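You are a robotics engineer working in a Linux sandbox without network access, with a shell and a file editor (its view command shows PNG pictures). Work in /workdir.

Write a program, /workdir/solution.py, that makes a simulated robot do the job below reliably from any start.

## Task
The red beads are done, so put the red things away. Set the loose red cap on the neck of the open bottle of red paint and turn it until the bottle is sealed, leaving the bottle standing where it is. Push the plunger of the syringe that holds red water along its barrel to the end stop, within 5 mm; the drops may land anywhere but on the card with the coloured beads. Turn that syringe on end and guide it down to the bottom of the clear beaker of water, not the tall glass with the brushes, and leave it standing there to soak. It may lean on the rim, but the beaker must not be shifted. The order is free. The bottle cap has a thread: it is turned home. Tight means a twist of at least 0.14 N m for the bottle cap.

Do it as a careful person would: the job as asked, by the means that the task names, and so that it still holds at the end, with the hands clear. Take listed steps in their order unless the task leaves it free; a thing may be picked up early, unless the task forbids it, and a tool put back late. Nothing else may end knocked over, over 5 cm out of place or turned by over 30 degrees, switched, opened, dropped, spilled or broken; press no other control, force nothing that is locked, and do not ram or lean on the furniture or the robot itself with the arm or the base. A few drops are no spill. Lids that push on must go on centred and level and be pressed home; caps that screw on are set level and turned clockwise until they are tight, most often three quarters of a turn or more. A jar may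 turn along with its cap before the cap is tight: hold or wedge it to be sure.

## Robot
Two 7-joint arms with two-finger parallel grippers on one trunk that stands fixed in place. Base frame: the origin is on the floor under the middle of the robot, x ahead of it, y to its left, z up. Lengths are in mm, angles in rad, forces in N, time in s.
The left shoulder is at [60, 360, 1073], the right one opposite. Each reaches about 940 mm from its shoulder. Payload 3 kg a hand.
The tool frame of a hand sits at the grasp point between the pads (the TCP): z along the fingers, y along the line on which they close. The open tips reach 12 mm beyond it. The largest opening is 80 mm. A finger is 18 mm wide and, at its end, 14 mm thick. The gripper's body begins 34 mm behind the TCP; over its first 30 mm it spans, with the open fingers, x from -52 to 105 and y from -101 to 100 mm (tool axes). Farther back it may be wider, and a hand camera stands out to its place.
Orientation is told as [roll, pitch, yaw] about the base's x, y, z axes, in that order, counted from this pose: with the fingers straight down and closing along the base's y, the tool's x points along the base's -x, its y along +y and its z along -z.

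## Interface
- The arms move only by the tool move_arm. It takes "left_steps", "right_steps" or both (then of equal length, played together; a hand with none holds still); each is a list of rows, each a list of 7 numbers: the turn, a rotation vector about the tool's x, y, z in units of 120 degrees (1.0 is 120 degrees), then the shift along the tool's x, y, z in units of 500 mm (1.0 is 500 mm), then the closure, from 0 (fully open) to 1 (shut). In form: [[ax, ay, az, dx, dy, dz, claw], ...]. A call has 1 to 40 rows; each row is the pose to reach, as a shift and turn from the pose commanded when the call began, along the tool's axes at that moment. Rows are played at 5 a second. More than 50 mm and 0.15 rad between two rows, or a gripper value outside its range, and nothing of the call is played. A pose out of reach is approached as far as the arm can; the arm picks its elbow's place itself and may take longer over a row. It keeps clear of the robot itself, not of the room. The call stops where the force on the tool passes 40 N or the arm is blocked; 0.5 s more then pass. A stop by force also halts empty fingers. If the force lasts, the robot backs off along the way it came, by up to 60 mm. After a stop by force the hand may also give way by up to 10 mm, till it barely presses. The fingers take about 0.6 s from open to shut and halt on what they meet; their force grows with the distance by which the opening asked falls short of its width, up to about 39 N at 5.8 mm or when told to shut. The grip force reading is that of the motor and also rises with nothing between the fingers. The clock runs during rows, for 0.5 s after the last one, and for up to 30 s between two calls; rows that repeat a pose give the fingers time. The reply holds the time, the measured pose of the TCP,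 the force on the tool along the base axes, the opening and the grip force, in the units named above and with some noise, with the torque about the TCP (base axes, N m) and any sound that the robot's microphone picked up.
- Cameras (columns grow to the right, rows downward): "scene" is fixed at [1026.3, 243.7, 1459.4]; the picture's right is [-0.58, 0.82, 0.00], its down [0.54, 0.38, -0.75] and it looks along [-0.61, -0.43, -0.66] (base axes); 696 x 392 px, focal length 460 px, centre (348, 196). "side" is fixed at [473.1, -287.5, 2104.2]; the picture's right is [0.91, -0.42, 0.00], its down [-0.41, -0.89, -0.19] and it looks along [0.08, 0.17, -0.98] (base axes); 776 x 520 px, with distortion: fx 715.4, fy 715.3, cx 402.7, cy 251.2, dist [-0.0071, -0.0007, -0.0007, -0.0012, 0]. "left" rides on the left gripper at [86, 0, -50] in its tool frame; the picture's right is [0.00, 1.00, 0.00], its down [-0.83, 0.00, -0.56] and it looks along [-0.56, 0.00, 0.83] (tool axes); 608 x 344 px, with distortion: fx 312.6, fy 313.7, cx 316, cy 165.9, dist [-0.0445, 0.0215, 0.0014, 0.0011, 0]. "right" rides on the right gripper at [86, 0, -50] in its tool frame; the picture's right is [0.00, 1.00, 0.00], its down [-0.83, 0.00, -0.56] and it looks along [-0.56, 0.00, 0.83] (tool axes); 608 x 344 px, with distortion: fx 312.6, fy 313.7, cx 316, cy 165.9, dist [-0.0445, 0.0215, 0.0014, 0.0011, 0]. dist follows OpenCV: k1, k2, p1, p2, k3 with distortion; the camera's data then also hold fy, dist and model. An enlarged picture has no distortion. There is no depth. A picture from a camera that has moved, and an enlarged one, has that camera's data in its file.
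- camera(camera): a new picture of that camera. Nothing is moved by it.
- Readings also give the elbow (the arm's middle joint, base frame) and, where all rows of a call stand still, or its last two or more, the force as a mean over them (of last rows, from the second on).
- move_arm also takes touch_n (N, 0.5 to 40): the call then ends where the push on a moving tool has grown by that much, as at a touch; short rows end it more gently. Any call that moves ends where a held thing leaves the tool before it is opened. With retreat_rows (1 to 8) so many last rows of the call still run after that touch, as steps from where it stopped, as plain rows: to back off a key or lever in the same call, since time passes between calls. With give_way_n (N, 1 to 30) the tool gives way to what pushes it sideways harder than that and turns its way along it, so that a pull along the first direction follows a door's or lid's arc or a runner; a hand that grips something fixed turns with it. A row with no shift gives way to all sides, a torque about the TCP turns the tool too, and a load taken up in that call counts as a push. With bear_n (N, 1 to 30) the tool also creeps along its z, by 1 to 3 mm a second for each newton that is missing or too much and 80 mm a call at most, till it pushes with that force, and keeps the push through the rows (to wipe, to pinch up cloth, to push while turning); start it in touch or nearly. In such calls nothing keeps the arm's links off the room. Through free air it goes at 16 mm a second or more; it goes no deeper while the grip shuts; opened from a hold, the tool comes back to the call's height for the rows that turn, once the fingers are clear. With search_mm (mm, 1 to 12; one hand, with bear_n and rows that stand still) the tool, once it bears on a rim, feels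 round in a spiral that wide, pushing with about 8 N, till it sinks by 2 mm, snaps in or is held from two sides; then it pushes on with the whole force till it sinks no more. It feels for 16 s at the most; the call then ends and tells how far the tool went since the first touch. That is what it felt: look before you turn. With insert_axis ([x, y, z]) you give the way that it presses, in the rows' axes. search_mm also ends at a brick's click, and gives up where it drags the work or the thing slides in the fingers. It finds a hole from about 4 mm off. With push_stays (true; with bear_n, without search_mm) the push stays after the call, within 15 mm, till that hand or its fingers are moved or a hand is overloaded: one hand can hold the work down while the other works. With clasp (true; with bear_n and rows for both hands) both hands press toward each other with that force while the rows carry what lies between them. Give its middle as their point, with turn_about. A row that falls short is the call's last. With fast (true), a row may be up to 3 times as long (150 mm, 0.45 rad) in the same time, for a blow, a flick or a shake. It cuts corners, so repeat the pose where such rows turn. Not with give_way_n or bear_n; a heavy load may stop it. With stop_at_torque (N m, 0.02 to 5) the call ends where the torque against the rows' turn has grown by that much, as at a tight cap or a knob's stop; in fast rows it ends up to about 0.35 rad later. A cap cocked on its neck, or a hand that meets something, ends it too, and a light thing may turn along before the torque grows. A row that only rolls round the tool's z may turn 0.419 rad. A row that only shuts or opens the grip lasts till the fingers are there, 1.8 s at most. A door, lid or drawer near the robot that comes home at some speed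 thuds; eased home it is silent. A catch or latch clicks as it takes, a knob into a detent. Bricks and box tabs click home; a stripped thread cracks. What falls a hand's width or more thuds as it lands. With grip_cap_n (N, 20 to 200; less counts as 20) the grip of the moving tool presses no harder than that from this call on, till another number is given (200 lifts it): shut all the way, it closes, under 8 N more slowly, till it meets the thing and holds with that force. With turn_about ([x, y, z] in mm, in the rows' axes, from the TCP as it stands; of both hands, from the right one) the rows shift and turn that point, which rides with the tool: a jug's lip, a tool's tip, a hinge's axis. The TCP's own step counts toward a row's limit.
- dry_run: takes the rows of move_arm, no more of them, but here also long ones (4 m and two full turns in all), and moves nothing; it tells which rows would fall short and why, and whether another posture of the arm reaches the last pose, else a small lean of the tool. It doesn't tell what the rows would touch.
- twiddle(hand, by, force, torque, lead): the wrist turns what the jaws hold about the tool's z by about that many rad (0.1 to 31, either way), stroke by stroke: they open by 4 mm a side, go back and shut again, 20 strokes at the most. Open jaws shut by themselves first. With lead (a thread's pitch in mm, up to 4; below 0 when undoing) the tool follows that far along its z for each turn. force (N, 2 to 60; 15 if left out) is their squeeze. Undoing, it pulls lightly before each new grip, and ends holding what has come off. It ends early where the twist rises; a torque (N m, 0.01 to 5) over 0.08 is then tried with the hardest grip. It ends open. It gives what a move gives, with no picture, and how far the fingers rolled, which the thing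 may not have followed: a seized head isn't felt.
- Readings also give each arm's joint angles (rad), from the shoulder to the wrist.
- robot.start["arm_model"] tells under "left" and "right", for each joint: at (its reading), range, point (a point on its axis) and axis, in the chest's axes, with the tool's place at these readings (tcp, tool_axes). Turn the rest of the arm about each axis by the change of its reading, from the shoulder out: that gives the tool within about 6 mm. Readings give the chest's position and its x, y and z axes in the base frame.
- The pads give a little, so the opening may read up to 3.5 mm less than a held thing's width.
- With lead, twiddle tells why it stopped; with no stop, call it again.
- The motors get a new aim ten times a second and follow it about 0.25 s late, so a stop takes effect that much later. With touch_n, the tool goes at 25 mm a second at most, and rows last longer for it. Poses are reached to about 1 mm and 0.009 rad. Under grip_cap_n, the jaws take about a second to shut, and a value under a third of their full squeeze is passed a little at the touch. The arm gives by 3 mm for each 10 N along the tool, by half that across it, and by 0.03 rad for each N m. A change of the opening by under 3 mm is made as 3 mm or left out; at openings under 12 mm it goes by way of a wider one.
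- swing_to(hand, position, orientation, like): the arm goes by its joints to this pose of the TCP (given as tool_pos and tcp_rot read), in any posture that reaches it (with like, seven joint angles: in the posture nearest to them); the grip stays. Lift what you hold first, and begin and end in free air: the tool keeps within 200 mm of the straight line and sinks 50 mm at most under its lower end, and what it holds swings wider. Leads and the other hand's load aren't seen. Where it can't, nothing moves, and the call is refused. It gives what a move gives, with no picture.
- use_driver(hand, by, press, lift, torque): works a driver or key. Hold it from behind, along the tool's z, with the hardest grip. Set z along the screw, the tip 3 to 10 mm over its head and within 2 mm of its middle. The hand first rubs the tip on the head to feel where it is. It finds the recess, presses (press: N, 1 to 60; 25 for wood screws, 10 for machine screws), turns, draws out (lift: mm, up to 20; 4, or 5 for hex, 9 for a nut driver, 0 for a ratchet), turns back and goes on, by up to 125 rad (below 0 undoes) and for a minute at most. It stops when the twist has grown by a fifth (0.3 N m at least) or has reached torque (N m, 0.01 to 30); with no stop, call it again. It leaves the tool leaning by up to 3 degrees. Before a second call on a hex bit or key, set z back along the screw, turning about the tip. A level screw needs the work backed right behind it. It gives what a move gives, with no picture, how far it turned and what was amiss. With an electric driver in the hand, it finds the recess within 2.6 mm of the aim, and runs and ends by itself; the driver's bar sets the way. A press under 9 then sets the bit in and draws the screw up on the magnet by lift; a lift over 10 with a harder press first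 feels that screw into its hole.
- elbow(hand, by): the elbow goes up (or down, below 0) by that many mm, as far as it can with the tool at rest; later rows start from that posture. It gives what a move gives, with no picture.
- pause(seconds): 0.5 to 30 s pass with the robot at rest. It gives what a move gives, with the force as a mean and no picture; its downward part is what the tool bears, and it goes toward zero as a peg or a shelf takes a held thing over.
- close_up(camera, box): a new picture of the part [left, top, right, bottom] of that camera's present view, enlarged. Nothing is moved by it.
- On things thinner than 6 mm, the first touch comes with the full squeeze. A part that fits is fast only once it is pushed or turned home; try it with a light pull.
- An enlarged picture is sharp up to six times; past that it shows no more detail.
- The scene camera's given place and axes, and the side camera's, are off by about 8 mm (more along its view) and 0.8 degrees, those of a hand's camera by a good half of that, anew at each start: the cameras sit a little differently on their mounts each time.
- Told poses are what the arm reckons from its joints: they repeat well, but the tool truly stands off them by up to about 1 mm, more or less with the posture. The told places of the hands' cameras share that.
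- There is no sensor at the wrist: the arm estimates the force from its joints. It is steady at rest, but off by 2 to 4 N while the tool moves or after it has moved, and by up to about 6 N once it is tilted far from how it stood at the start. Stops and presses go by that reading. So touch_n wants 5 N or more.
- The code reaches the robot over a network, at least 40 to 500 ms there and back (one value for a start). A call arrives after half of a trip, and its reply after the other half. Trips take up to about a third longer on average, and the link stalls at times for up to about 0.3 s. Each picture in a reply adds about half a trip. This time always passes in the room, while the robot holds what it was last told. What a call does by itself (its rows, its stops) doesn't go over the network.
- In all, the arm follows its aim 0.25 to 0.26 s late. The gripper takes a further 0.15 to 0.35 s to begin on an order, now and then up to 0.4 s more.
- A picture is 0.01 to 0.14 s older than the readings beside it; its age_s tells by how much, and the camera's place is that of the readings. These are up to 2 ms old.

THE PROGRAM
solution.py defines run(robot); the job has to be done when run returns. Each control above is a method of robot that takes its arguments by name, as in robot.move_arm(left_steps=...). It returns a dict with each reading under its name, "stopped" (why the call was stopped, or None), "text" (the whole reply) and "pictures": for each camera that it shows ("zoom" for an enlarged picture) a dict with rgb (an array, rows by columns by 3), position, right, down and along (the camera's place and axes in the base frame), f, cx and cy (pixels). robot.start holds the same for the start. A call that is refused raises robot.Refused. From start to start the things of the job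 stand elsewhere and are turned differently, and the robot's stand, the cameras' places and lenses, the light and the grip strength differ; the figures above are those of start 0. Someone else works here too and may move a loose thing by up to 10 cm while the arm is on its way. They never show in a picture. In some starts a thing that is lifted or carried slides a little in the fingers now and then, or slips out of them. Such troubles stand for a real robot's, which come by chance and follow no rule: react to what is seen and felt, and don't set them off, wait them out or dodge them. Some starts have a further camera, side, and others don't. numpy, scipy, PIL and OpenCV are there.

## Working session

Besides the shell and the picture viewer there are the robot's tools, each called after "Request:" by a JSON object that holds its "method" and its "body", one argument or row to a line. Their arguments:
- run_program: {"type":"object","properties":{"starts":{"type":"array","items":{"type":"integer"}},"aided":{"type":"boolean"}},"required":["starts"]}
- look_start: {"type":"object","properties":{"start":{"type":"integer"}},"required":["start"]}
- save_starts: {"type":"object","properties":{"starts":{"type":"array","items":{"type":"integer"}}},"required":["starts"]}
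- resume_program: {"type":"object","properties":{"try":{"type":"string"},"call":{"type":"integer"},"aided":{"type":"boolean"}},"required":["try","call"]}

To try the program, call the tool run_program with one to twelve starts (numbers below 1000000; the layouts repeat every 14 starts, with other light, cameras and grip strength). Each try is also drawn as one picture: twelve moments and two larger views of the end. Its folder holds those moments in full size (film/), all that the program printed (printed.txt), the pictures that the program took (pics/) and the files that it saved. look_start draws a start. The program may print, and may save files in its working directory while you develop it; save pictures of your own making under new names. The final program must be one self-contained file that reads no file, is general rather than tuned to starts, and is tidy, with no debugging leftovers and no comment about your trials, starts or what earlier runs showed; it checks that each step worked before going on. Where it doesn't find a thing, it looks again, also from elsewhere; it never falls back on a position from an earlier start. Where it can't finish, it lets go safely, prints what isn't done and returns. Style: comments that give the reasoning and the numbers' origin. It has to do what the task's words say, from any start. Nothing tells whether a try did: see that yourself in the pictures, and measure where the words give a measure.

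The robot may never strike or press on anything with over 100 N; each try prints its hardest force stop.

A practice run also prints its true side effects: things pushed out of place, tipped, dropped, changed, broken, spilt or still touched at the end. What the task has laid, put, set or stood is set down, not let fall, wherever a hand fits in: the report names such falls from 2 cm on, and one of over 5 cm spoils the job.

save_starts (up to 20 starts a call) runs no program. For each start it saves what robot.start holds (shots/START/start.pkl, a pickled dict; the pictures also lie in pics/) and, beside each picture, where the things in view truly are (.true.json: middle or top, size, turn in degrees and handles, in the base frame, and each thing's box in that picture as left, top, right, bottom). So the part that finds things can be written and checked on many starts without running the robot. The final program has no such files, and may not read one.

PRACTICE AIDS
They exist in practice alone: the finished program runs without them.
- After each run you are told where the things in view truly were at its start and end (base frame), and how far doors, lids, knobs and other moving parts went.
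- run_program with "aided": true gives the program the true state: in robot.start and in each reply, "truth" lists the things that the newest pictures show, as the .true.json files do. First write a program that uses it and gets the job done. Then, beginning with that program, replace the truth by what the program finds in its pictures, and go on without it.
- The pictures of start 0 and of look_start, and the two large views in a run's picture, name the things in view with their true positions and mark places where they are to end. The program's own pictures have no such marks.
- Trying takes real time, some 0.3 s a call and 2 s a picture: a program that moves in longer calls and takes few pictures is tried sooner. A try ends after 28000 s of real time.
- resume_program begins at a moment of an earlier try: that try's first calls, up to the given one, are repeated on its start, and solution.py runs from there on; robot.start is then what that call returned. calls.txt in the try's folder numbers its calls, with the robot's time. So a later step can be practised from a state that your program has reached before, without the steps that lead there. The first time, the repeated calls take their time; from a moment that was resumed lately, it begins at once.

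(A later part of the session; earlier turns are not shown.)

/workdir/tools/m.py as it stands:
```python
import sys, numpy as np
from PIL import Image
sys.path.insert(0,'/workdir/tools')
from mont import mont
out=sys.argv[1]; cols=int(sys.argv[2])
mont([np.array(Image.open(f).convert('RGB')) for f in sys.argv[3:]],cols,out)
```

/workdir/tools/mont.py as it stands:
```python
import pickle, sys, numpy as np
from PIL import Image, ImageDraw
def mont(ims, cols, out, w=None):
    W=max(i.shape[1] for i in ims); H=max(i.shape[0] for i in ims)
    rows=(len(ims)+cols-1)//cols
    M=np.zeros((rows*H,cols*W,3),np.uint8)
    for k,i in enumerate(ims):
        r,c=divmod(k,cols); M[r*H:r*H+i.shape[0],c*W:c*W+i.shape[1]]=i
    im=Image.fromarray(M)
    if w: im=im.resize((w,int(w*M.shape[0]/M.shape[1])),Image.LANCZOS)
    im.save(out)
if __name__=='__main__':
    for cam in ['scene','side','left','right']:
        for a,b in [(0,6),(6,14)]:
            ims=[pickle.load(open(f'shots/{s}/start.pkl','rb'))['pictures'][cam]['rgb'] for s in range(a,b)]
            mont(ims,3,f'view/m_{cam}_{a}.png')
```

View /workdir/view/a.png

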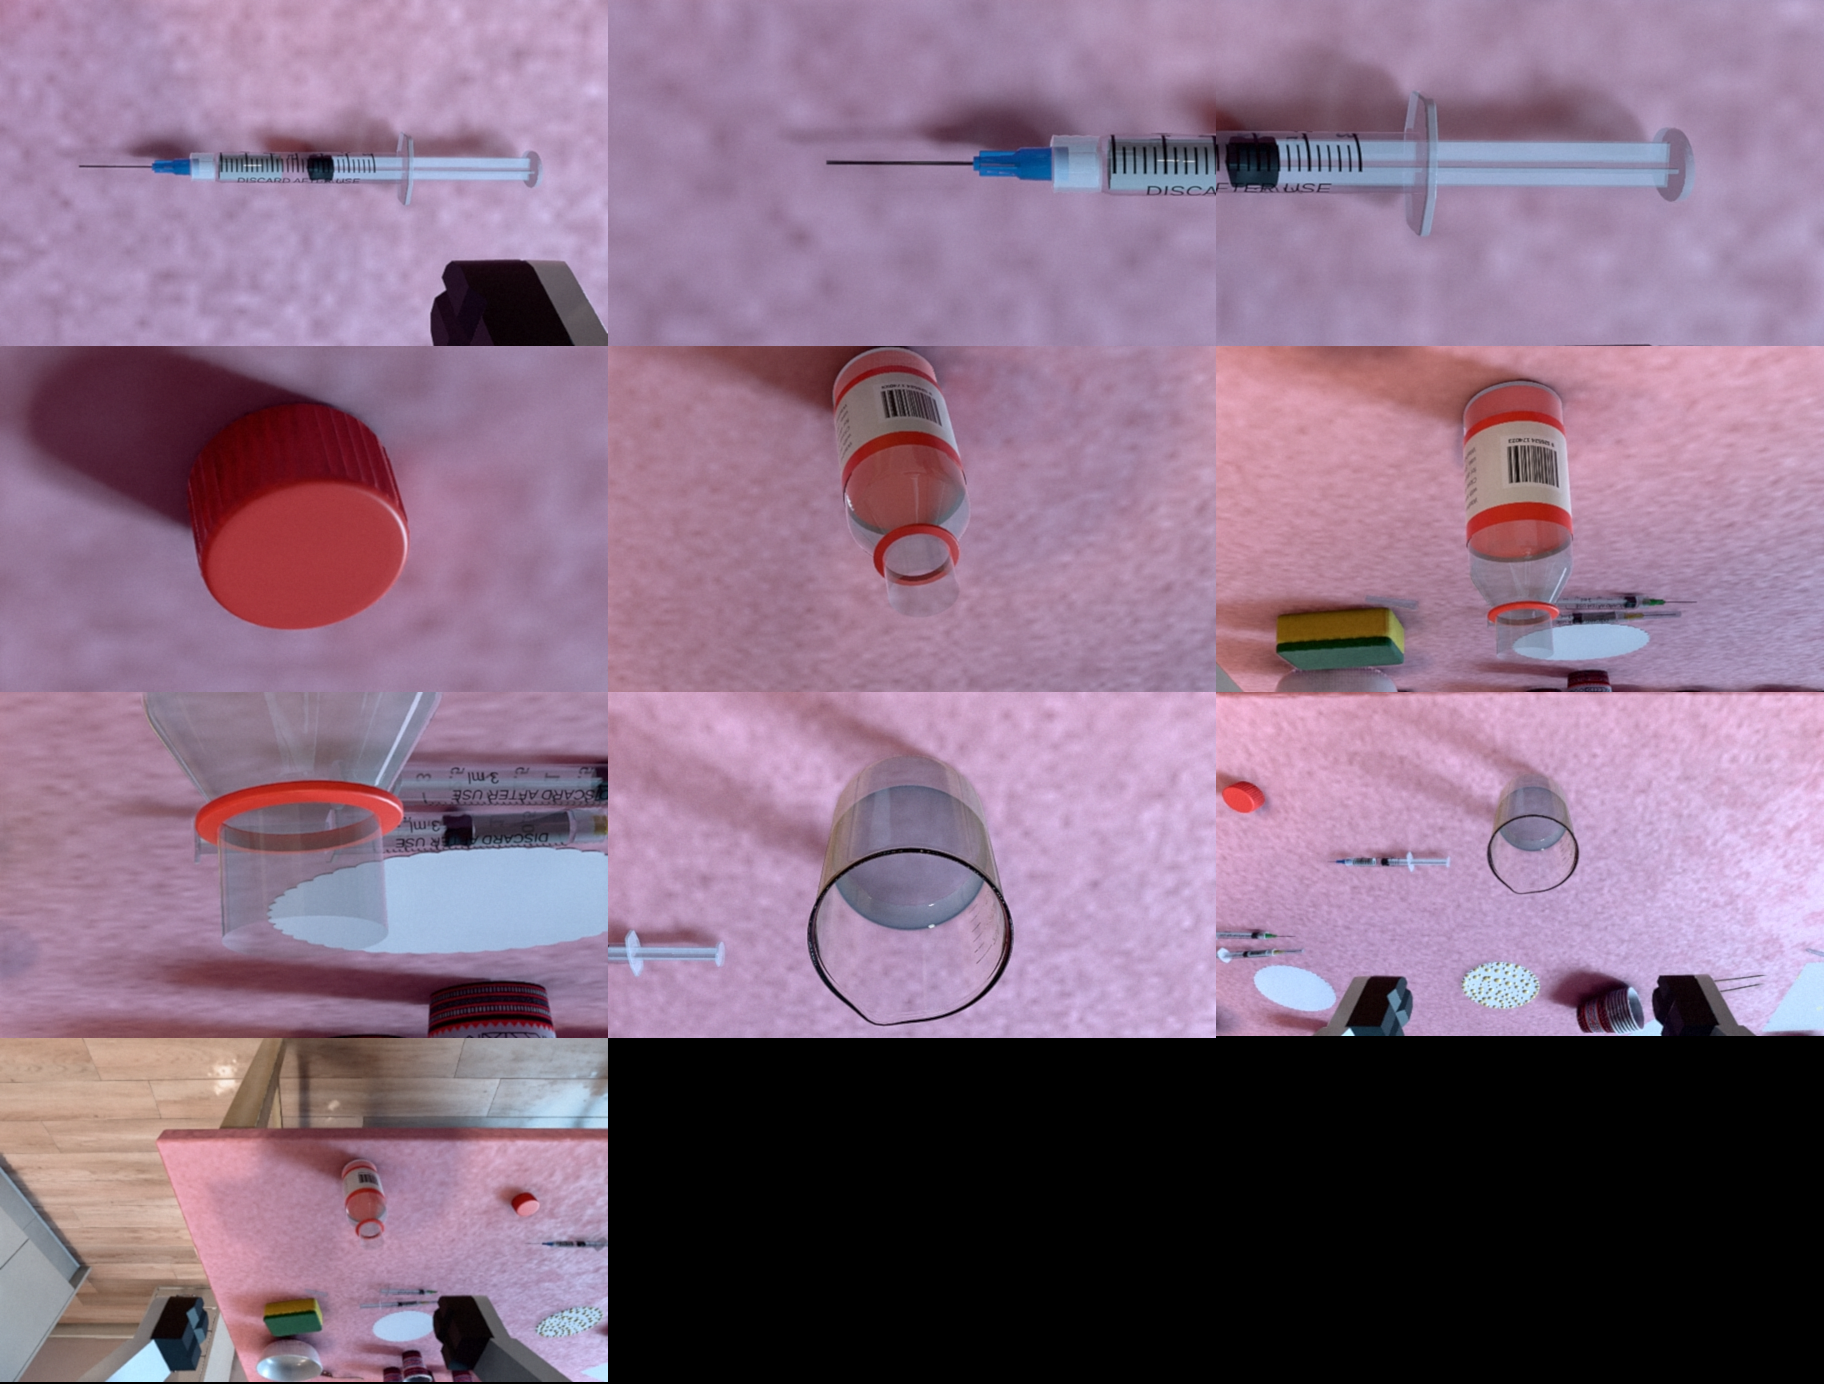

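```bash
cd /workdir; cat > dev/base0.py <<'E'
import numpy as np, pickle, os, math
from scipy.spatial.transform import Rotation as Rot
R0=np.diag([-1.,1,-1])
def rpy2R(r): return Rot.from_euler('xyz',r).as_matrix()@R0
def R2rpy(R): return Rot.from_matrix(R@R0).as_euler('xyz')
def rv(v): return Rot.from_rotvec(v).as_matrix()
def down(yaw): return rv([0,0,yaw])@R0
A=lambda *x: np.array(x,float)
class Ex:
    def __init__(s,robot):
        s.r=robot; s.last=robot.start; s.n=0; s.T={}
        s.claw={h:1-s.last[h+'_grip_width']/80 for h in('left','right')}
        s.claw={h:(1 if s.last[h+'_grip_force']>5 else min(1,max(0,v))) for h,v in s.claw.items()}
        s.truth()
    def pose(s,h): return np.array(s.last[h+'_tool_pos'],float), rpy2R(s.last[h+'_tcp_rot'])
    def rows(s,h,p,R,claw,step=45,ang=0.14,n=None):
        p0,Ra=s.pose(h)
        d=Ra.T@(np.array(p,float)-p0); w=Rot.from_matrix(Ra.T@R).as_rotvec()
        if n is None: n=max(1,math.ceil(np.linalg.norm(d)/step),math.ceil(np.linalg.norm(w)/ang))
        return [list(w*k/n/(2*np.pi/3))+list(d*k/n/500)+[claw] for k in range(1,n+1)]
    def raw(s,h,rows,**kw):
        s.last=s.r.move_arm(**{h+'_steps':rows},**kw); s.show(h); return s.last
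    def go(s,h,p=None,R=None,claw=None,step=45,ang=0.14,hold=1,**kw):
        if p is None: p=s.pose(h)[0]
        if R is None: R=s.pose(h)[1]
        if claw is None: claw=s.claw[h]
        s.claw[h]=claw
        rows=s.rows(h,p,R,claw,step,ang); rows+= [rows[-1]]*hold
        s.raw(h,rows[:40],**kw)
        err=np.linalg.norm(s.pose(h)[0]-p)
        if err>2.5: print('   !! short by',round(err,1), s.extra())
        return s.last
    def extra(s):
        return ' | '.join(l for l in s.last['text'].split('\n') if not l.startswith(('left_','right_','chest','time','left joints','right joints')))
    def grip(s,h,claw,n=1,**kw):
        s.claw[h]=claw
        return s.raw(h,[[0]*6+[claw]]*n,**kw)
    def roll(s,h,a,step=0.3,dz=0,**kw):
        n=max(1,math.ceil(abs(a)/step))
        return s.raw(h,[[0,0,a*k/n/(2*np.pi/3),0,0,dz*k/n/500,s.claw[h]] for k in range(1,n+1)],**kw)
    def show(s,h):
        L=s.last
        print(f"t={L['time']} {h} pos={L[h+'_tool_pos']} rot={L[h+'_tcp_rot']} F={L[h+'_force']} T={L[h+'_wrist_torque']} w={L[h+'_grip_width']} gf={L[h+'_grip_force']} q={L[h+'_joint angles']} {s.extra()}")
    def truth(s,L=None):
        L=L or s.last
        t=L.get('truth')
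        if t: s.T.update({x['name']:x for x in t})
        return s.T
    def tell(s,*names,cam=None):
        if cam: s.truth(s.r.camera(camera=cam))
        else: s.truth()
        for n in names:
            t=s.T.get(n); print('      TRUE',n,t and {k:v for k,v in t.items() if k in('centre','yaw','tilt','now','foot_top_z','handles','axis')})
    def zoom(s,cam,p,half):
        L=s.r.camera(camera=cam); s.truth(L); pic=L['pictures'][cam]
        d=np.array(p,float)-pic['position']; z=d@pic['along']
        u=pic['cx']+pic['f']*(d@pic['right'])/z; v=pic['cy']+pic['f']*(d@pic['down'])/z
        H,W=pic['rgb'].shape[:2]
        hw=half*pic['f']/z; hh=hw*H/W
        u=min(max(u,hw),W-hw); v=min(max(v,hh),H-hh)
        return s.r.close_up(camera=cam,box=[max(0,u-hw),max(0,v-hh),min(W,u+hw),min(H,v+hh)])
CAP='bottle cap'; BOT='bottle of red watercolour'; SYR='blue-hub syringe'; PLU='blue-hub syringe plunger'; BEA='lab beaker'
E
cat > dev/e2.py <<'E'
def run(robot):
    e=Ex(robot); T=e.T
    cap=A(*T[CAP]['centre']); bot=A(*T[BOT]['centre'])
    e.go('left',[400,300,1100],R0)
    h='right'
    e.go(h,cap+[0,0,150],R0,claw=0.4)
    e.go(h,cap+[0,0,40],R0); e.go(h,cap+[0,0,40],R0)
    e.go(h,cap+[0,0,8],R0,step=15)
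    e.grip(h,1); e.tell(CAP,cam=h)
    e.go(h,cap+[0,0,180],R0); e.tell(CAP,cam=h)
    e.go(h,[bot[0],bot[1],930],R0); 
    e.roll(h,-3.0); R=down(3.0)
    e.go(h,[bot[0],bot[1],930],R); e.go(h,[bot[0],bot[1],895],R); e.go(h,[bot[0],bot[1],895],R); e.tell(CAP,BOT,cam=h)
    e.go(h,[bot[0],bot[1],865],R,step=2,touch_n=5); e.tell(CAP,BOT,cam=h)
    e.grip(h,1,n=5,bear_n=15); e.tell(CAP,BOT,cam=h)
    for k in range(10):
        e.roll(h,0.5,step=0.1,bear_n=15,stop_at_torque=0.25); e.tell(CAP,BOT,cam=h)
        if e.last['stopped']: break
    e.grip(h,0.4)
    e.go(h,[bot[0],bot[1],960]); e.tell(CAP,BOT,cam=h)
    e.zoom(h,bot+[0,0,50],60)
E
cat dev/base0.py dev/e2.py > solution.py
```

```text
(no output)
```

Request:
{"method": "run_program", "body": {
  "starts": [0],
  "aided": true
}}

```text
start 0: the program ran to its end; ended at 37 s after 34 calls; force stops 0; side effects: none; picture: runs/003_start0/film.png
truly, at the start (base frame, mm): bottle of red watercolour middle [626.0, -417.0, 815.0], turned 133.0 degrees; blue-hub syringe plunger middle [750.0, -44.0, 767.0], slid to 30.6 (shut 0.0, open 53.0); blue-hub syringe middle [750.0, -106.0, 765.0], turned 0.0 degrees; lab beaker middle [688.0, 85.0, 807.0], turned 160.0 degrees; bottle cap middle [670.0, -200.0, 768.0], turned -90.0 degrees
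truly, at the end (base frame, mm): bottle of red watercolour middle [627.0, -416.0, 815.0], turned 129.0 degrees; blue-hub syringe plunger middle [750.0, -44.0, 767.0], slid to 30.6 (shut 0.0, open 53.0); blue-hub syringe middle [750.0, -106.0, 765.0], turned 0.0 degrees; lab beaker middle [688.0, 85.0, 807.0], turned 160.0 degrees; bottle cap middle [627.0, -416.0, 867.0], turned -36.0 degrees; needle guard middle [872.0, -469.0, 763.0], turned -20.0 degrees; green-hub syringe plunger middle [867.0, -326.0, 766.0], slid to -0.0 (shut 0.0, open 53.0); green-hub syringe middle [869.0, -294.0, 765.0], turned 176.0 degrees; yellow-hub syringe plunger middle [908.0, -356.0, 767.0], slid to 25.5 (shut 0.0, open 53.0); yellow-hub syringe middle [905.0, -299.0, 765.0], turned -177.0 degrees; sponge middle [930.0, -510.0, 776.0]; needle guard middle [903.0, -260.0, 765.0], turned -177.0 degrees; blank scalloped card middle [1002.0, -296.0, 761.0], turned 70.0 degrees
truly, parts that move: blue-hub syringe plunger slides from 0 (shut) to 53 (open) mm: 30.6 at the start, 30.6 to 30.6 on the way, 30.6 at the end; green-hub syringe plunger slides from 0 (shut) to 53 (open) mm: -0 at the start, -0 to -0 on the way, -0 at the end; yellow-hub syringe plunger slides from 0 (shut) to 53 (open) mm: 25.5 at the start, 25.5 to 25.5 on the way, 25.5 at the end
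 876.0]}
      TRUE bottle of red watercolour {'centre': [626.0, -417.0, 815.0], 'yaw': 131.0, 'tilt': 0, 'foot_top_z': [760.0, 870.0]}
t=28.0 right pos=[626.9, -417.5, 876.0] rot=[0.0, 0.004, 1.995] F=[-2.8, 1.1, 15.2] T=[-0.01, 0.17, -0.01] w=26.7 gf=38.7 q=[-0.269, 0.358, 0.168, 2.149, -0.101, 0.642, -2.026] 
      TRUE bottle cap {'centre': [626.0, -417.0, 868.0], 'yaw': 25.0, 'tilt': 0, 'foot_top_z': [860.0, 876.0]}
      TRUE bottle of red watercolour {'centre': [626.0, -417.0, 815.0], 'yaw': 129.0, 'tilt': 0, 'foot_top_z': [760.0, 870.0]}
t=29.9 right pos=[627.0, -417.0, 875.6] rot=[-0.002, 0.0, 1.501] F=[-1.9, -0.2, 15.7] T=[0.02, 0.06, 0.03] w=26.7 gf=38.8 q=[-0.19, 0.354, 0.089, 2.15, -0.051, 0.639, -1.566] 
      TRUE bottle cap {'centre': [627.0, -416.0, 868.0], 'yaw': -4.0, 'tilt': 0, 'foot_top_z': [860.0, 876.0]}
      TRUE bottle of red watercolour {'centre': [627.0, -416.0, 815.0], 'yaw': 126.0, 'tilt': 0, 'foot_top_z': [760.0, 870.0]}
t=31.9 right pos=[627.0, -416.7, 875.2] rot=[-0.002, 0.0, 0.997] F=[-3.1, 1.9, 15.2] T=[-0.28, -0.07, -0.13] w=26.8 gf=38.7 q=[-0.11, 0.353, 0.009, 2.15, -0.005, 0.637, -1.094] 
      TRUE bottle cap {'centre': [627.0, -416.0, 867.0], 'yaw': -32.0, 'tilt': 0, 'foot_top_z': [859.0, 875.0]}
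      TRUE bottle of red watercolour {'centre': [627.0, -416.0, 815.0], 'yaw': 125.0, 'tilt': 0, 'foot_top_z': [760.0, 870.0]}
t=33.2 right pos=[627.1, -416.6, 875.1] rot=[-0.002, 0.0, 0.927] F=[0.1, 0.0, 0.6] T=[-0.09, -0.09, -0.11] w=26.7 gf=38.5 q=[-0.098, 0.351, -0.002, 2.152, 0.0, 0.637, -1.026] stopped in row 3 (right hand): the torque grew by the amount asked; the commanded pose is now the measured one
      TRUE bottle cap {'centre': [627.0, -416.0, 867.0], 'yaw': -36.0, 'tilt': 0, 'foot_top_z': [859.0, 875.0]}
      TRUE bottle of red watercolour {'centre': [627.0, -416.0, 815.0], 'yaw': 129.0, 'tilt': 0, 'foot_top_z': [760.0, 870.0]}
t=34.6 right pos=[627.0, -416.7, 875.1] rot=[-0.002, 0.0, 0.927] F=[0.0, 0.2, 0.1] T=[-0.05, -0.12, -0.11] w=47.7 gf=0.2 q=[-0.098, 0.351, -0.002, 2.152, 0.0, 0.637, -1.026] 
t=35.9 right pos=[626.2, -417.2, 959.8] rot=[-0.002, 0.0, 0.925] F=[-0.4, -0.1, -0.7] T=[-0.01, -0.09, -0.06] w=47.7 gf=0.1 q=[-0.099, 0.197, 0.0, 2.121, -0.002, 0.822, -1.026] 
      TRUE bottle cap {'centre': [627.0, -416.0, 867.0], 'yaw': -36.0, 'tilt': 0, 'foot_top_z': [859.0, 875.0]}
      TRUE bottle of red watercolour {'centre': [627.0, -416.0, 815.0], 'yaw': 129.0, 'tilt': 0, 'foot_top_z': [760.0, 870.0]}
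```

```bash
cd /workdir; d=$(ls -d runs/* | tail -1); echo $d; cat $d/printed.txt | cut -c1-420
```

```text
runs/003_start0
t=2.2 left pos=[400.1, 300.4, 1099.6] rot=[-0.002, 0.002, 0.0] F=[-1.1, 2.1, -0.6] T=[-0.16, -0.2, 0.09] w=80.0 gf=0.1 q=[0.452, -0.684, -0.244, 2.613, -0.162, 1.204, 0.319] 
t=4.7 right pos=[669.5, -199.9, 917.7] rot=[0.0, 0.0, 0.002] F=[-0.9, -0.9, 0.1] T=[0.02, -0.2, -0.05] w=48.0 gf=0.0 q=[0.148, 0.428, 0.117, 1.897, -0.068, 0.82, 0.3] 
t=6.1 right pos=[670.3, -200.1, 807.7] rot=[0.0, -0.002, 0.002] F=[0.3, -0.1, -0.6] T=[-0.01, -0.08, 0.2] w=48.0 gf=0.1 q=[0.166, 0.634, 0.094, 1.892, -0.096, 0.62, 0.318] 
t=7.2 right pos=[670.3, -200.2, 808.0] rot=[0.0, -0.002, 0.002] F=[0.3, 0.0, -0.4] T=[-0.02, -0.09, 0.2] w=48.0 gf=0.0 q=[0.164, 0.632, 0.094, 1.892, -0.096, 0.62, 0.318] 
t=8.6 right pos=[669.5, -199.7, 776.3] rot=[0.0, 0.002, -0.009] F=[-1.2, -0.8, 0.0] T=[0.11, -0.04, 0.06] w=48.0 gf=0.0 q=[0.173, 0.7, 0.084, 1.874, -0.099, 0.572, 0.33] 
t=10.1 right pos=[669.5, -199.7, 776.4] rot=[0.0, 0.0, -0.009] F=[-1.2, -0.7, -0.1] T=[0.09, -0.04, 0.05] w=26.7 gf=38.8 q=[0.173, 0.7, 0.084, 1.874, -0.099, 0.572, 0.33] 
      TRUE bottle cap {'centre': [670.0, -200.0, 768.0], 'yaw': -90.0, 'tilt': 0, 'foot_top_z': [760.0, 776.0]}
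t=12.0 right pos=[670.2, -200.4, 948.5] rot=[0.0, 0.002, 0.0] F=[0.5, 1.2, 0.3] T=[-0.15, 0.06, 0.02] w=26.7 gf=38.7 q=[0.15, 0.382, 0.115, 1.878, -0.056, 0.885, 0.291] 
      TRUE bottle cap {'centre': [671.0, -201.0, 941.0], 'yaw': -90.0, 'tilt': 0, 'foot_top_z': [933.0, 949.0]}
t=14.2 right pos=[627.0, -417.2, 928.8] rot=[0.002, 0.007, 0.004] F=[-1.9, 0.0, -1.3] T=[0.01, -0.24, -0.21] w=26.7 gf=39.1 q=[-0.105, 0.253, 0.003, 2.129, -0.002, 0.766, -0.105] 
t=16.9 right pos=[627.4, -417.5, 929.7] rot=[-0.004, -0.004, 2.997] F=[0.0, 0.3, -1.1] T=[0.08, 0.0, -0.12] w=26.7 gf=38.9 q=[-0.454, 0.269, 0.36, 2.128, -0.129, 0.77, -3.009] 
t=18.0 right pos=[625.8, -417.0, 929.5] rot=[0.002, 0.002, 3.004] F=[0.3, 0.2, -2.9] T=[-0.16, -0.02, -0.05] w=26.7 gf=38.8 q=[-0.452, 0.264, 0.36, 2.138, -0.136, 0.761, -3.009] 
t=19.0 right pos=[625.9, -416.6, 895.1] rot=[0.002, 0.002, 3.004] F=[0.5, -0.4, -0.6] T=[0.16, 0.17, -0.06] w=26.7 gf=39.0 q=[-0.44, 0.33, 0.342, 2.149, -0.175, 0.688, -2.983] 
t=20.1 right pos=[625.9, -416.6, 895.2] rot=[0.002, 0.002, 3.004] F=[0.7, -0.4, -0.5] T=[0.16, 0.18, -0.06] w=26.7 gf=38.9 q=[-0.44, 0.33, 0.342, 2.149, -0.175, 0.688, -2.983] 
      TRUE bottle cap {'centre': [625.0, -416.0, 887.0], 'yaw': 83.0, 'tilt': 0, 'foot_top_z': [879.0, 895.0]}
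      TRUE bottle of red watercolour {'centre': [626.0, -417.0, 815.0], 'yaw': 133.0, 'tilt': 0, 'foot_top_z': [760.0, 870.0]}
t=22.4 right pos=[626.4, -416.9, 886.0] rot=[0.002, 0.0, 2.995] F=[-1.1, -0.6, 0.5] T=[0.1, -0.19, -0.08] w=26.7 gf=39.0 q=[-0.435, 0.349, 0.335, 2.147, -0.185, 0.672, -2.967] stopped in row 7 (right hand): the force on the tool changed by as much as was asked; the commanded pose now lies on the row's line, as far along as the tool got
   !! short by 21.0 stopped in row 7 (right hand): the force on the tool changed by as much as was asked; the commanded pose now lies on the row's line, as far along as the tool got
      TRUE bottle cap {'centre': [625.0, -417.0, 878.0], 'yaw': 82.0, 'tilt': 0, 'foot_top_z': [870.0, 886.0]}
      TRUE bottle of red watercolour {'centre': [626.0, -417.0, 815.0], 'yaw': 133.0, 'tilt': 0, 'foot_top_z': [760.0, 870.0]}
t=24.3 right pos=[626.5, -417.4, 876.7] rot=[0.003, 0.002, 2.995] F=[-3.5, -0.6, 15.3] T=[0.07, 0.0, 0.15] w=26.7 gf=39.3 q=[-0.431, 0.37, 0.328, 2.149, -0.199, 0.651, -2.958] 
      TRUE bottle cap {'centre': [625.0, -417.0, 869.0], 'yaw': 82.0, 'tilt': 0, 'foot_top_z': [860.0, 877.0]}
      TRUE bottle of red watercolour {'centre': [625.0, -418.0, 815.0], 'yaw': 133.0, 'tilt': 0, 'foot_top_z': [760.0, 870.0]}
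t=26.2 right pos=[626.7, -417.6, 876.4] rot=[0.002, 0.002, 2.502] F=[-3.0, -0.4, 13.9] T=[0.16, 0.12, 0.07] w=26.7 gf=39.0 q=[-0.353, 0.361, 0.25, 2.149, -0.148, 0.646, -2.499] 
      TRUE bottle cap {'centre': [626.0, -417.0, 868.0], 'yaw': 54.0, 'tilt': 0, 'foot_top_z': [860.0, 876.0]}
      TRUE bottle of red watercolour {'centre': [626.0, -417.0, 815.0], 'yaw': 131.0, 'tilt': 0, 'foot_top_z': [760.0, 870.0]}
t=28.0 right pos=[626.9, -417.5, 876.0] rot=[0.0, 0.004, 1.995] F=[-2.8, 1.1, 15.2] T=[-0.01, 0.17, -0.01] w=26.7 gf=38.7 q=[-0.269, 0.358, 0.168, 2.149, -0.101, 0.642, -2.026] 
      TRUE bottle cap {'centre': [626.0, -417.0, 868.0], 'yaw': 25.0, 'tilt': 0, 'foot_top_z': [860.0, 876.0]}
      TRUE bottle of red watercolour {'centre': [626.0, -417.0, 815.0], 'yaw': 129.0, 'tilt': 0, 'foot_top_z': [760.0, 870.0]}
t=29.9 right pos=[627.0, -417.0, 875.6] rot=[-0.002, 0.0, 1.501] F=[-1.9, -0.2, 15.7] T=[0.02, 0.06, 0.03] w=26.7 gf=38.8 q=[-0.19, 0.354, 0.089, 2.15, -0.051, 0.639, -1.566] 
      TRUE bottle cap {'centre': [627.0, -416.0, 868.0], 'yaw': -4.0, 'tilt': 0, 'foot_top_z': [860.0, 876.0]}
      TRUE bottle of red watercolour {'centre': [627.0, -416.0, 815.0], 'yaw': 126.0, 'tilt': 0, 'foot_top_z': [760.0, 870.0]}
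t=31.9 right pos=[627.0, -416.7, 875.2] rot=[-0.002, 0.0, 0.997] F=[-3.1, 1.9, 15.2] T=[-0.28, -0.07, -0.13] w=26.8 gf=38.7 q=[-0.11, 0.353, 0.009, 2.15, -0.005, 0.637, -1.094] 
      TRUE bottle cap {'centre': [627.0, -416.0, 867.0], 'yaw': -32.0, 'tilt': 0, 'foot_top_z': [859.0, 875.0]}
      TRUE bottle of red watercolour {'centre': [627.0, -416.0, 815.0], 'yaw': 125.0, 'tilt': 0, 'foot_top_z': [760.0, 870.0]}
t=33.2 right pos=[627.1, -416.6, 875.1] rot=[-0.002, 0.0, 0.927] F=[0.1, 0.0, 0.6] T=[-0.09, -0.09, -0.11] w=26.7 gf=38.5 q=[-0.098, 0.351, -0.002, 2.152, 0.0, 0.637, -1.026] stopped in row 3 (right hand): the torque grew by the amount asked; the commanded pose is now the measured one
      TRUE bottle cap {'centre': [627.0, -416.0, 867.0], 'yaw': -36.0, 'tilt': 0, 'foot_top_z': [859.0, 875.0]}
      TRUE bottle of red watercolour {'centre': [627.0, -416.0, 815.0], 'yaw': 129.0, 'tilt': 0, 'foot_top_z': [760.0, 870.0]}
t=34.6 right pos=[627.0, -416.7, 875.1] rot=[-0.002, 0.0, 0.927] F=[0.0, 0.2, 0.1] T=[-0.05, -0.12, -0.11] w=47.7 gf=0.2 q=[-0.098, 0.351, -0.002, 2.152, 0.0, 0.637, -1.026] 
t=35.9 right pos=[626.2, -417.2, 959.8] rot=[-0.002, 0.0, 0.925] F=[-0.4, -0.1, -0.7] T=[-0.01, -0.09, -0.06] w=47.7 gf=0.1 q=[-0.099, 0.197, 0.0, 2.121, -0.002, 0.822, -1.026] 
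      TRUE bottle cap {'centre': [627.0, -416.0, 867.0], 'yaw': -36.0, 'tilt': 0, 'foot_top_z': [859.0, 875.0]}
      TRUE bottle of red watercolour {'centre': [627.0, -416.0, 815.0], 'yaw': 129.0, 'tilt': 0, 'foot_top_z': [760.0, 870.0]}
```

```bash
cd /workdir; d=runs/003_start0; ls $d/pics | grep png; cat $d/calls.txt | tr '\n' ';'; python3 tools/m.py view/a.png 3 $(ls $d/pics/*right.png | sed -n '2p;4p;5p;6p;12p') $d/pics/*zoom.png
```

```text
000_left.png
000_right.png
000_scene.png
000_side.png
008_right.png
011_right.png
018_right.png
020_right.png
023_right.png
025_right.png
027_right.png
030_right.png
032_right.png
034_right.png
038_right.png
039_right.png
040_zoom.png
1 2.2 s move_arm;2 4.7 s move_arm;3 6.1 s move_arm;4 7.2 s move_arm;5 8.6 s move_arm;6 10.1 s move_arm;7 10.2 s camera;8 12.0 s move_arm;9 12.1 s camera;10 14.2 s move_arm;11 16.9 s move_arm;12 18.0 s move_arm;13 19.0 s move_arm;14 20.1 s move_arm;15 20.2 s camera;16 22.4 s move_arm;17 22.6 s camera;18 24.3 s move_arm;19 24.5 s camera;20 26.2 s move_arm;21 26.3 s camera;22 28.0 s move_arm;23 28.2 s camera;24 29.9 s move_arm;25 30.1 s camera;26 31.9 s move_arm;27 32.0 s camera;28 33.2 s move_arm;29 33.3 s camera;30 34.6 s move_arm;31 35.9 s move_arm;32 36.0 s camera;33 36.3 s camera;34 36.5 s close_up;
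```

View /workdir/view/a.png

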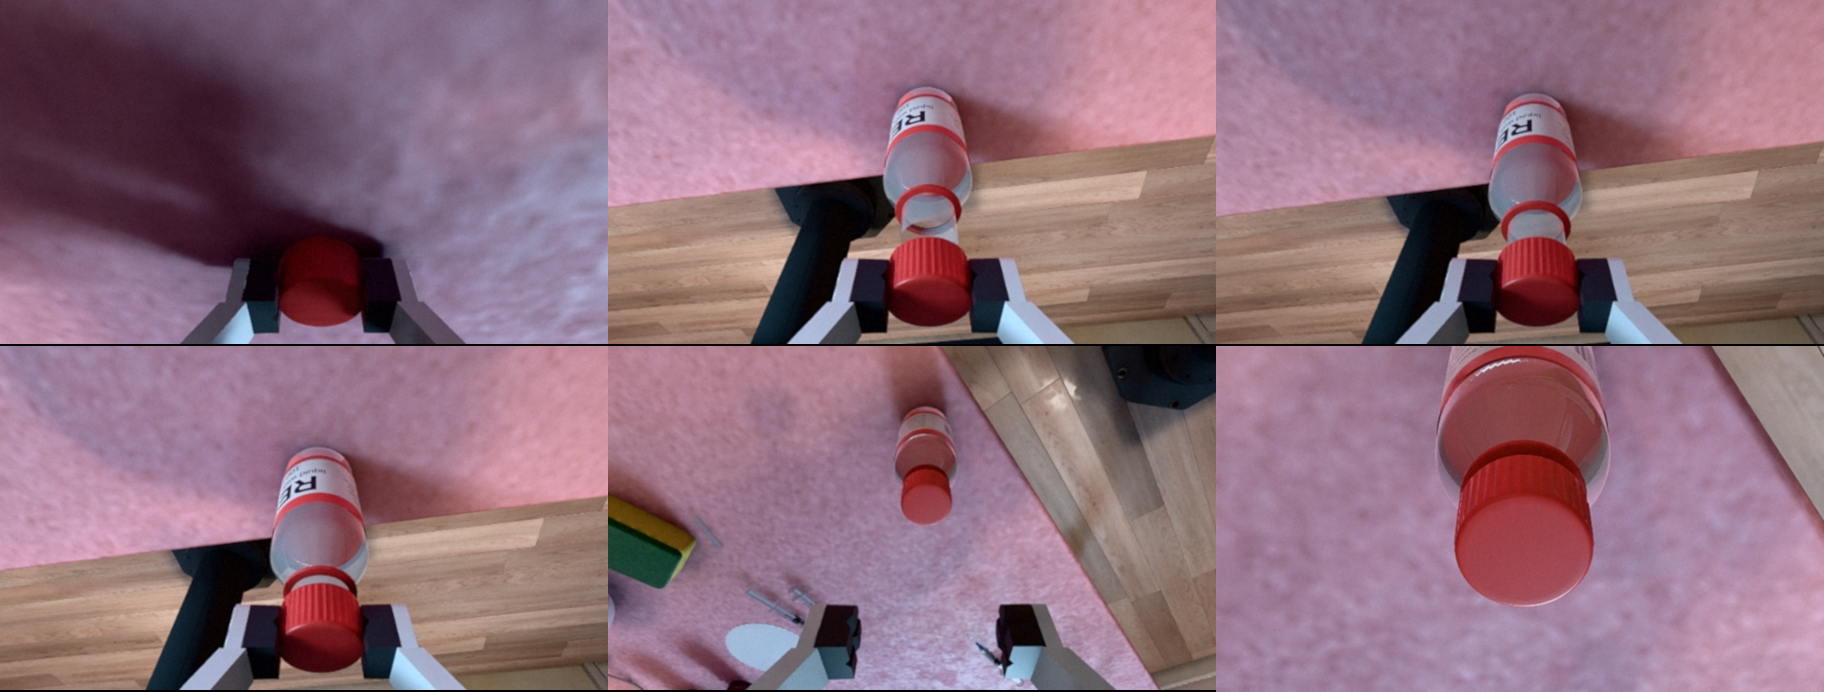

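```bash
cd /workdir; cat > dev/e3.py <<'E'
def run(robot):
    e=Ex(robot); T=e.T; h='right'; e.claw[h]=1
    for k in range(12):
        e.roll(h,0.25,step=0.05,bear_n=20); e.tell(CAP,BOT,cam=h)
    e.grip(h,0.4)
    e.go(h,e.pose(h)[0]+[0,0,60]); e.tell(CAP,BOT,cam=h)
E
cat dev/base0.py dev/e3.py > solution.py
```

```text
(no output)
```

Request:
{"method": "resume_program", "body": {
  "try": "runs/003_start0",
  "call": 29,
  "aided": true
}}

```text
start 0: the program ran to its end; ended at 60 s after 27 calls; force stops 0; side effects: none; picture: runs/004_start0/film.png
truly, at the start (base frame, mm): bottle of red watercolour middle [626.0, -417.0, 815.0], turned 133.0 degrees; blue-hub syringe plunger middle [750.0, -44.0, 767.0], slid to 30.6 (shut 0.0, open 53.0); blue-hub syringe middle [750.0, -106.0, 765.0], turned 0.0 degrees; lab beaker middle [688.0, 85.0, 807.0], turned 160.0 degrees; bottle cap middle [670.0, -200.0, 768.0], turned -90.0 degrees
truly, at the end (base frame, mm): bottle of red watercolour middle [630.0, -420.0, 815.0], turned 92.0 degrees; blue-hub syringe plunger middle [750.0, -44.0, 767.0], slid to 30.6 (shut 0.0, open 53.0); blue-hub syringe middle [750.0, -106.0, 765.0], turned 0.0 degrees; lab beaker middle [688.0, 85.0, 807.0], turned 160.0 degrees; bottle cap middle [630.0, -420.0, 866.0], turned 152.0 degrees; needle guard middle [872.0, -469.0, 763.0], turned -20.0 degrees; green-hub syringe plunger middle [867.0, -326.0, 766.0], slid to -0.0 (shut 0.0, open 53.0); green-hub syringe middle [869.0, -294.0, 765.0], turned 176.0 degrees; yellow-hub syringe plunger middle [908.0, -356.0, 767.0], slid to 25.5 (shut 0.0, open 53.0); yellow-hub syringe middle [905.0, -299.0, 765.0], turned -177.0 degrees; sponge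 middle [930.0, -510.0, 776.0]; needle guard middle [903.0, -260.0, 765.0], turned -177.0 degrees; blank scalloped card middle [1002.0, -296.0, 761.0], turned 70.0 degrees
truly, parts that move: blue-hub syringe plunger slides from 0 (shut) to 53 (open) mm: 30.6 at the start, 30.6 to 30.6 on the way, 30.6 at the end; green-hub syringe plunger slides from 0 (shut) to 53 (open) mm: -0 at the start, -0 to -0 on the way, -0 at the end; yellow-hub syringe plunger slides from 0 (shut) to 53 (open) mm: 25.5 at the start, 25.5 to 25.5 on the way, 25.5 at the end
tle cap {'centre': [630.0, -418.0, 866.0], 'yaw': -151.0, 'tilt': 1, 'foot_top_z': [858.0, 875.0]}
      TRUE bottle of red watercolour {'centre': [630.0, -417.0, 815.0], 'yaw': 123.0, 'tilt': 1, 'foot_top_z': [760.0, 871.0]}
t=50.3 right pos=[629.4, -416.5, 873.8] rot=[0.01, -0.005, -1.325] F=[-2.2, 0.6, 18.2] T=[-0.12, -0.04, 0.08] w=26.8 gf=38.8 q=[0.279, 0.386, -0.377, 2.143, 0.232, 0.639, 1.066] 
      TRUE bottle cap {'centre': [629.0, -417.0, 866.0], 'yaw': -165.0, 'tilt': 1, 'foot_top_z': [858.0, 874.0]}
      TRUE bottle of red watercolour {'centre': [630.0, -417.0, 815.0], 'yaw': 122.0, 'tilt': 1, 'foot_top_z': [760.0, 871.0]}
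t=52.2 right pos=[630.4, -416.6, 873.6] rot=[0.011, 0.0, -1.576] F=[0.5, 0.2, 20.2] T=[-0.13, 0.31, 0.01] w=26.8 gf=38.7 q=[0.319, 0.396, -0.419, 2.136, 0.265, 0.646, 1.295] 
      TRUE bottle cap {'centre': [630.0, -418.0, 866.0], 'yaw': -180.0, 'tilt': 1, 'foot_top_z': [858.0, 874.0]}
      TRUE bottle of red watercolour {'centre': [631.0, -417.0, 815.0], 'yaw': 118.0, 'tilt': 1, 'foot_top_z': [760.0, 871.0]}
t=54.1 right pos=[630.9, -418.0, 873.8] rot=[0.014, -0.003, -1.826] F=[1.6, -1.9, 20.9] T=[-0.21, 0.0, 0.19] w=26.8 gf=38.9 q=[0.367, 0.407, -0.466, 2.136, 0.288, 0.646, 1.529] 
      TRUE bottle cap {'centre': [631.0, -419.0, 866.0], 'yaw': 166.0, 'tilt': 1, 'foot_top_z': [858.0, 874.0]}
      TRUE bottle of red watercolour {'centre': [631.0, -419.0, 815.0], 'yaw': 105.0, 'tilt': 1, 'foot_top_z': [760.0, 871.0]}
t=56.1 right pos=[629.8, -418.6, 873.6] rot=[0.012, 0.004, -2.077] F=[-0.9, -4.1, 20.6] T=[-0.09, 0.23, 0.01] w=26.8 gf=38.8 q=[0.407, 0.414, -0.508, 2.136, 0.325, 0.653, 1.752] 
      TRUE bottle cap {'centre': [629.0, -419.0, 866.0], 'yaw': 152.0, 'tilt': 1, 'foot_top_z': [858.0, 874.0]}
      TRUE bottle of red watercolour {'centre': [629.0, -420.0, 815.0], 'yaw': 92.0, 'tilt': 1, 'foot_top_z': [760.0, 870.0]}
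t=58.4 right pos=[629.9, -418.4, 873.6] rot=[0.012, 0.004, -2.079] F=[0.5, 0.4, -1.8] T=[-0.12, 0.0, -0.08] w=47.8 gf=0.0 q=[0.407, 0.412, -0.508, 2.138, 0.325, 0.651, 1.754] 
t=59.7 right pos=[627.5, -417.4, 922.2] rot=[0.0, 0.0, -2.079] F=[0.0, 0.3, -1.3] T=[-0.06, 0.06, 0.1] w=47.8 gf=0.1 q=[0.445, 0.311, -0.557, 2.129, 0.237, 0.759, 1.815] 
   !! short by 11.7 
      TRUE bottle cap {'centre': [630.0, -420.0, 866.0], 'yaw': 152.0, 'tilt': 0, 'foot_top_z': [858.0, 874.0]}
      TRUE bottle of red watercolour {'centre': [630.0, -420.0, 815.0], 'yaw': 92.0, 'tilt': 0, 'foot_top_z': [760.0, 870.0]}
```

```bash
cd /workdir; d=$(ls -d runs/* | tail -1); echo $d; cat $d/printed.txt | cut -c1-420
```

```text
runs/004_start0
t=35.0 right pos=[628.6, -416.1, 875.3] rot=[0.0, -0.002, 0.677] F=[-6.6, 1.0, 21.7] T=[0.05, 0.27, 0.08] w=26.8 gf=38.8 q=[-0.059, 0.36, -0.04, 2.142, 0.028, 0.641, -0.796] 
      TRUE bottle cap {'centre': [629.0, -416.0, 867.0], 'yaw': -51.0, 'tilt': 1, 'foot_top_z': [859.0, 875.0]}
      TRUE bottle of red watercolour {'centre': [629.0, -416.0, 815.0], 'yaw': 127.0, 'tilt': 1, 'foot_top_z': [760.0, 871.0]}
t=37.1 right pos=[628.5, -416.4, 875.1] rot=[0.002, -0.009, 0.426] F=[-6.0, 2.0, 20.3] T=[0.02, 0.18, -0.09] w=26.8 gf=39.5 q=[-0.021, 0.358, -0.08, 2.145, 0.058, 0.634, -0.567] 
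      TRUE bottle cap {'centre': [629.0, -416.0, 867.0], 'yaw': -65.0, 'tilt': 0, 'foot_top_z': [859.0, 875.0]}
      TRUE bottle of red watercolour {'centre': [629.0, -416.0, 815.0], 'yaw': 127.0, 'tilt': 1, 'foot_top_z': [760.0, 871.0]}
t=39.0 right pos=[628.9, -416.4, 875.0] rot=[0.002, -0.007, 0.178] F=[-3.7, 3.8, 20.9] T=[0.02, 0.0, 0.02] w=26.8 gf=39.1 q=[0.023, 0.361, -0.122, 2.145, 0.08, 0.634, -0.333] 
      TRUE bottle cap {'centre': [630.0, -416.0, 867.0], 'yaw': -79.0, 'tilt': 1, 'foot_top_z': [859.0, 875.0]}
      TRUE bottle of red watercolour {'centre': [629.0, -416.0, 815.0], 'yaw': 126.0, 'tilt': 1, 'foot_top_z': [760.0, 871.0]}
t=40.9 right pos=[629.8, -416.7, 874.9] rot=[0.003, -0.007, -0.073] F=[-3.8, 2.1, 19.4] T=[-0.11, 0.12, -0.09] w=26.8 gf=39.0 q=[0.065, 0.365, -0.164, 2.142, 0.105, 0.635, -0.099] 
      TRUE bottle cap {'centre': [630.0, -417.0, 867.0], 'yaw': -94.0, 'tilt': 1, 'foot_top_z': [859.0, 875.0]}
      TRUE bottle of red watercolour {'centre': [629.0, -416.0, 815.0], 'yaw': 126.0, 'tilt': 1, 'foot_top_z': [760.0, 871.0]}
t=42.7 right pos=[629.5, -416.9, 874.7] rot=[0.007, -0.009, -0.326] F=[-2.8, 1.6, 20.6] T=[-0.02, 0.25, -0.04] w=26.8 gf=39.2 q=[0.105, 0.367, -0.204, 2.145, 0.133, 0.632, 0.134] 
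      TRUE bottle cap {'centre': [630.0, -417.0, 867.0], 'yaw': -108.0, 'tilt': 1, 'foot_top_z': [858.0, 875.0]}
      TRUE bottle of red watercolour {'centre': [629.0, -416.0, 815.0], 'yaw': 125.0, 'tilt': 1, 'foot_top_z': [760.0, 871.0]}
t=44.7 right pos=[629.7, -416.4, 874.5] rot=[0.002, -0.011, -0.576] F=[-4.0, 1.6, 22.0] T=[-0.05, 0.05, 0.02] w=26.8 gf=39.1 q=[0.154, 0.372, -0.251, 2.143, 0.148, 0.634, 0.377] 
      TRUE bottle cap {'centre': [630.0, -417.0, 866.0], 'yaw': -123.0, 'tilt': 1, 'foot_top_z': [858.0, 875.0]}
      TRUE bottle of red watercolour {'centre': [630.0, -416.0, 815.0], 'yaw': 125.0, 'tilt': 1, 'foot_top_z': [760.0, 871.0]}
t=46.6 right pos=[629.9, -416.5, 874.1] rot=[0.003, -0.007, -0.824] F=[-3.1, 1.1, 20.5] T=[-0.23, -0.09, 0.27] w=26.8 gf=38.8 q=[0.194, 0.377, -0.291, 2.14, 0.176, 0.641, 0.604] 
      TRUE bottle cap {'centre': [630.0, -417.0, 866.0], 'yaw': -137.0, 'tilt': 1, 'foot_top_z': [858.0, 875.0]}
      TRUE bottle of red watercolour {'centre': [630.0, -416.0, 815.0], 'yaw': 124.0, 'tilt': 1, 'foot_top_z': [760.0, 871.0]}
t=48.5 right pos=[629.8, -416.7, 874.0] rot=[0.007, -0.007, -1.072] F=[-3.0, 0.7, 19.9] T=[-0.14, 0.01, -0.18] w=26.8 gf=38.9 q=[0.236, 0.382, -0.333, 2.142, 0.204, 0.639, 0.833] 
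      TRUE bottle cap {'centre': [630.0, -418.0, 866.0], 'yaw': -151.0, 'tilt': 1, 'foot_top_z': [858.0, 875.0]}
      TRUE bottle of red watercolour {'centre': [630.0, -417.0, 815.0], 'yaw': 123.0, 'tilt': 1, 'foot_top_z': [760.0, 871.0]}
t=50.3 right pos=[629.4, -416.5, 873.8] rot=[0.01, -0.005, -1.325] F=[-2.2, 0.6, 18.2] T=[-0.12, -0.04, 0.08] w=26.8 gf=38.8 q=[0.279, 0.386, -0.377, 2.143, 0.232, 0.639, 1.066] 
      TRUE bottle cap {'centre': [629.0, -417.0, 866.0], 'yaw': -165.0, 'tilt': 1, 'foot_top_z': [858.0, 874.0]}
      TRUE bottle of red watercolour {'centre': [630.0, -417.0, 815.0], 'yaw': 122.0, 'tilt': 1, 'foot_top_z': [760.0, 871.0]}
t=52.2 right pos=[630.4, -416.6, 873.6] rot=[0.011, 0.0, -1.576] F=[0.5, 0.2, 20.2] T=[-0.13, 0.31, 0.01] w=26.8 gf=38.7 q=[0.319, 0.396, -0.419, 2.136, 0.265, 0.646, 1.295] 
      TRUE bottle cap {'centre': [630.0, -418.0, 866.0], 'yaw': -180.0, 'tilt': 1, 'foot_top_z': [858.0, 874.0]}
      TRUE bottle of red watercolour {'centre': [631.0, -417.0, 815.0], 'yaw': 118.0, 'tilt': 1, 'foot_top_z': [760.0, 871.0]}
t=54.1 right pos=[630.9, -418.0, 873.8] rot=[0.014, -0.003, -1.826] F=[1.6, -1.9, 20.9] T=[-0.21, 0.0, 0.19] w=26.8 gf=38.9 q=[0.367, 0.407, -0.466, 2.136, 0.288, 0.646, 1.529] 
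      TRUE bottle cap {'centre': [631.0, -419.0, 866.0], 'yaw': 166.0, 'tilt': 1, 'foot_top_z': [858.0, 874.0]}
      TRUE bottle of red watercolour {'centre': [631.0, -419.0, 815.0], 'yaw': 105.0, 'tilt': 1, 'foot_top_z': [760.0, 871.0]}
t=56.1 right pos=[629.8, -418.6, 873.6] rot=[0.012, 0.004, -2.077] F=[-0.9, -4.1, 20.6] T=[-0.09, 0.23, 0.01] w=26.8 gf=38.8 q=[0.407, 0.414, -0.508, 2.136, 0.325, 0.653, 1.752] 
      TRUE bottle cap {'centre': [629.0, -419.0, 866.0], 'yaw': 152.0, 'tilt': 1, 'foot_top_z': [858.0, 874.0]}
      TRUE bottle of red watercolour {'centre': [629.0, -420.0, 815.0], 'yaw': 92.0, 'tilt': 1, 'foot_top_z': [760.0, 870.0]}
t=58.4 right pos=[629.9, -418.4, 873.6] rot=[0.012, 0.004, -2.079] F=[0.5, 0.4, -1.8] T=[-0.12, 0.0, -0.08] w=47.8 gf=0.0 q=[0.407, 0.412, -0.508, 2.138, 0.325, 0.651, 1.754] 
t=59.7 right pos=[627.5, -417.4, 922.2] rot=[0.0, 0.0, -2.079] F=[0.0, 0.3, -1.3] T=[-0.06, 0.06, 0.1] w=47.8 gf=0.1 q=[0.445, 0.311, -0.557, 2.129, 0.237, 0.759, 1.815] 
   !! short by 11.7 
      TRUE bottle cap {'centre': [630.0, -420.0, 866.0], 'yaw': 152.0, 'tilt': 0, 'foot_top_z': [858.0, 874.0]}
      TRUE bottle of red watercolour {'centre': [630.0, -420.0, 815.0], 'yaw': 92.0, 'tilt': 0, 'foot_top_z': [760.0, 870.0]}
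```

```bash
cd /workdir; cat > dev/e3.py <<'E'
def run(robot):
    e=Ex(robot); T=e.T; h='right'; e.claw[h]=0.4
    e.tell(CAP,BOT,cam=h)
    c=A(*T[CAP]['centre']); yaw=3.0
    e.go(h,c+[0,0,60]); e.roll(h,-5.0)
    e.go(h,c+[0,0,30],down(yaw)); e.go(h,c+[0,0,30],down(yaw))
    def series(n,z,**kw):
        nonlocal yaw
        out=[]
        for k in range(n):
            yaw-=0.1
            p=A(c[0],c[1],e.pose(h)[0][2])
            rows=e.rows(h,p,down(yaw),e.claw[h],n=3)
            e.last=robot.move_arm(right_steps=rows,**kw)
            t=[e.last[h+'_wrist_torque'][2]]
            for j in range(2):
                e.last=robot.pause(seconds=0.5); t.append(e.last[h+'_wrist_torque'][2])
            out.append(t); print(t,e.last[h+'_force'],e.last[h+'_tool_pos'],round(e.last[h+'_tcp_rot'][2]-yaw,3),e.extra())
        print('MEAN',kw,np.mean(out,0).round(3),np.std(out,0).round(3))
    series(12,0)
    e.go(h,c+[0,0,9],down(yaw)); e.grip(h,1)
    for N in (10,20,30):
        e.grip(h,1,n=4,bear_n=N,push_stays=True)
        series(12,0,bear_n=N,push_stays=True); e.tell(CAP,BOT,cam=h)
    e.grip(h,0.4)
    e.go(h,e.pose(h)[0]+[0,0,60]); e.tell(CAP,BOT,cam=h)
E
cat dev/base0.py dev/e3.py > solution.py
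```

```text
(no output)
```

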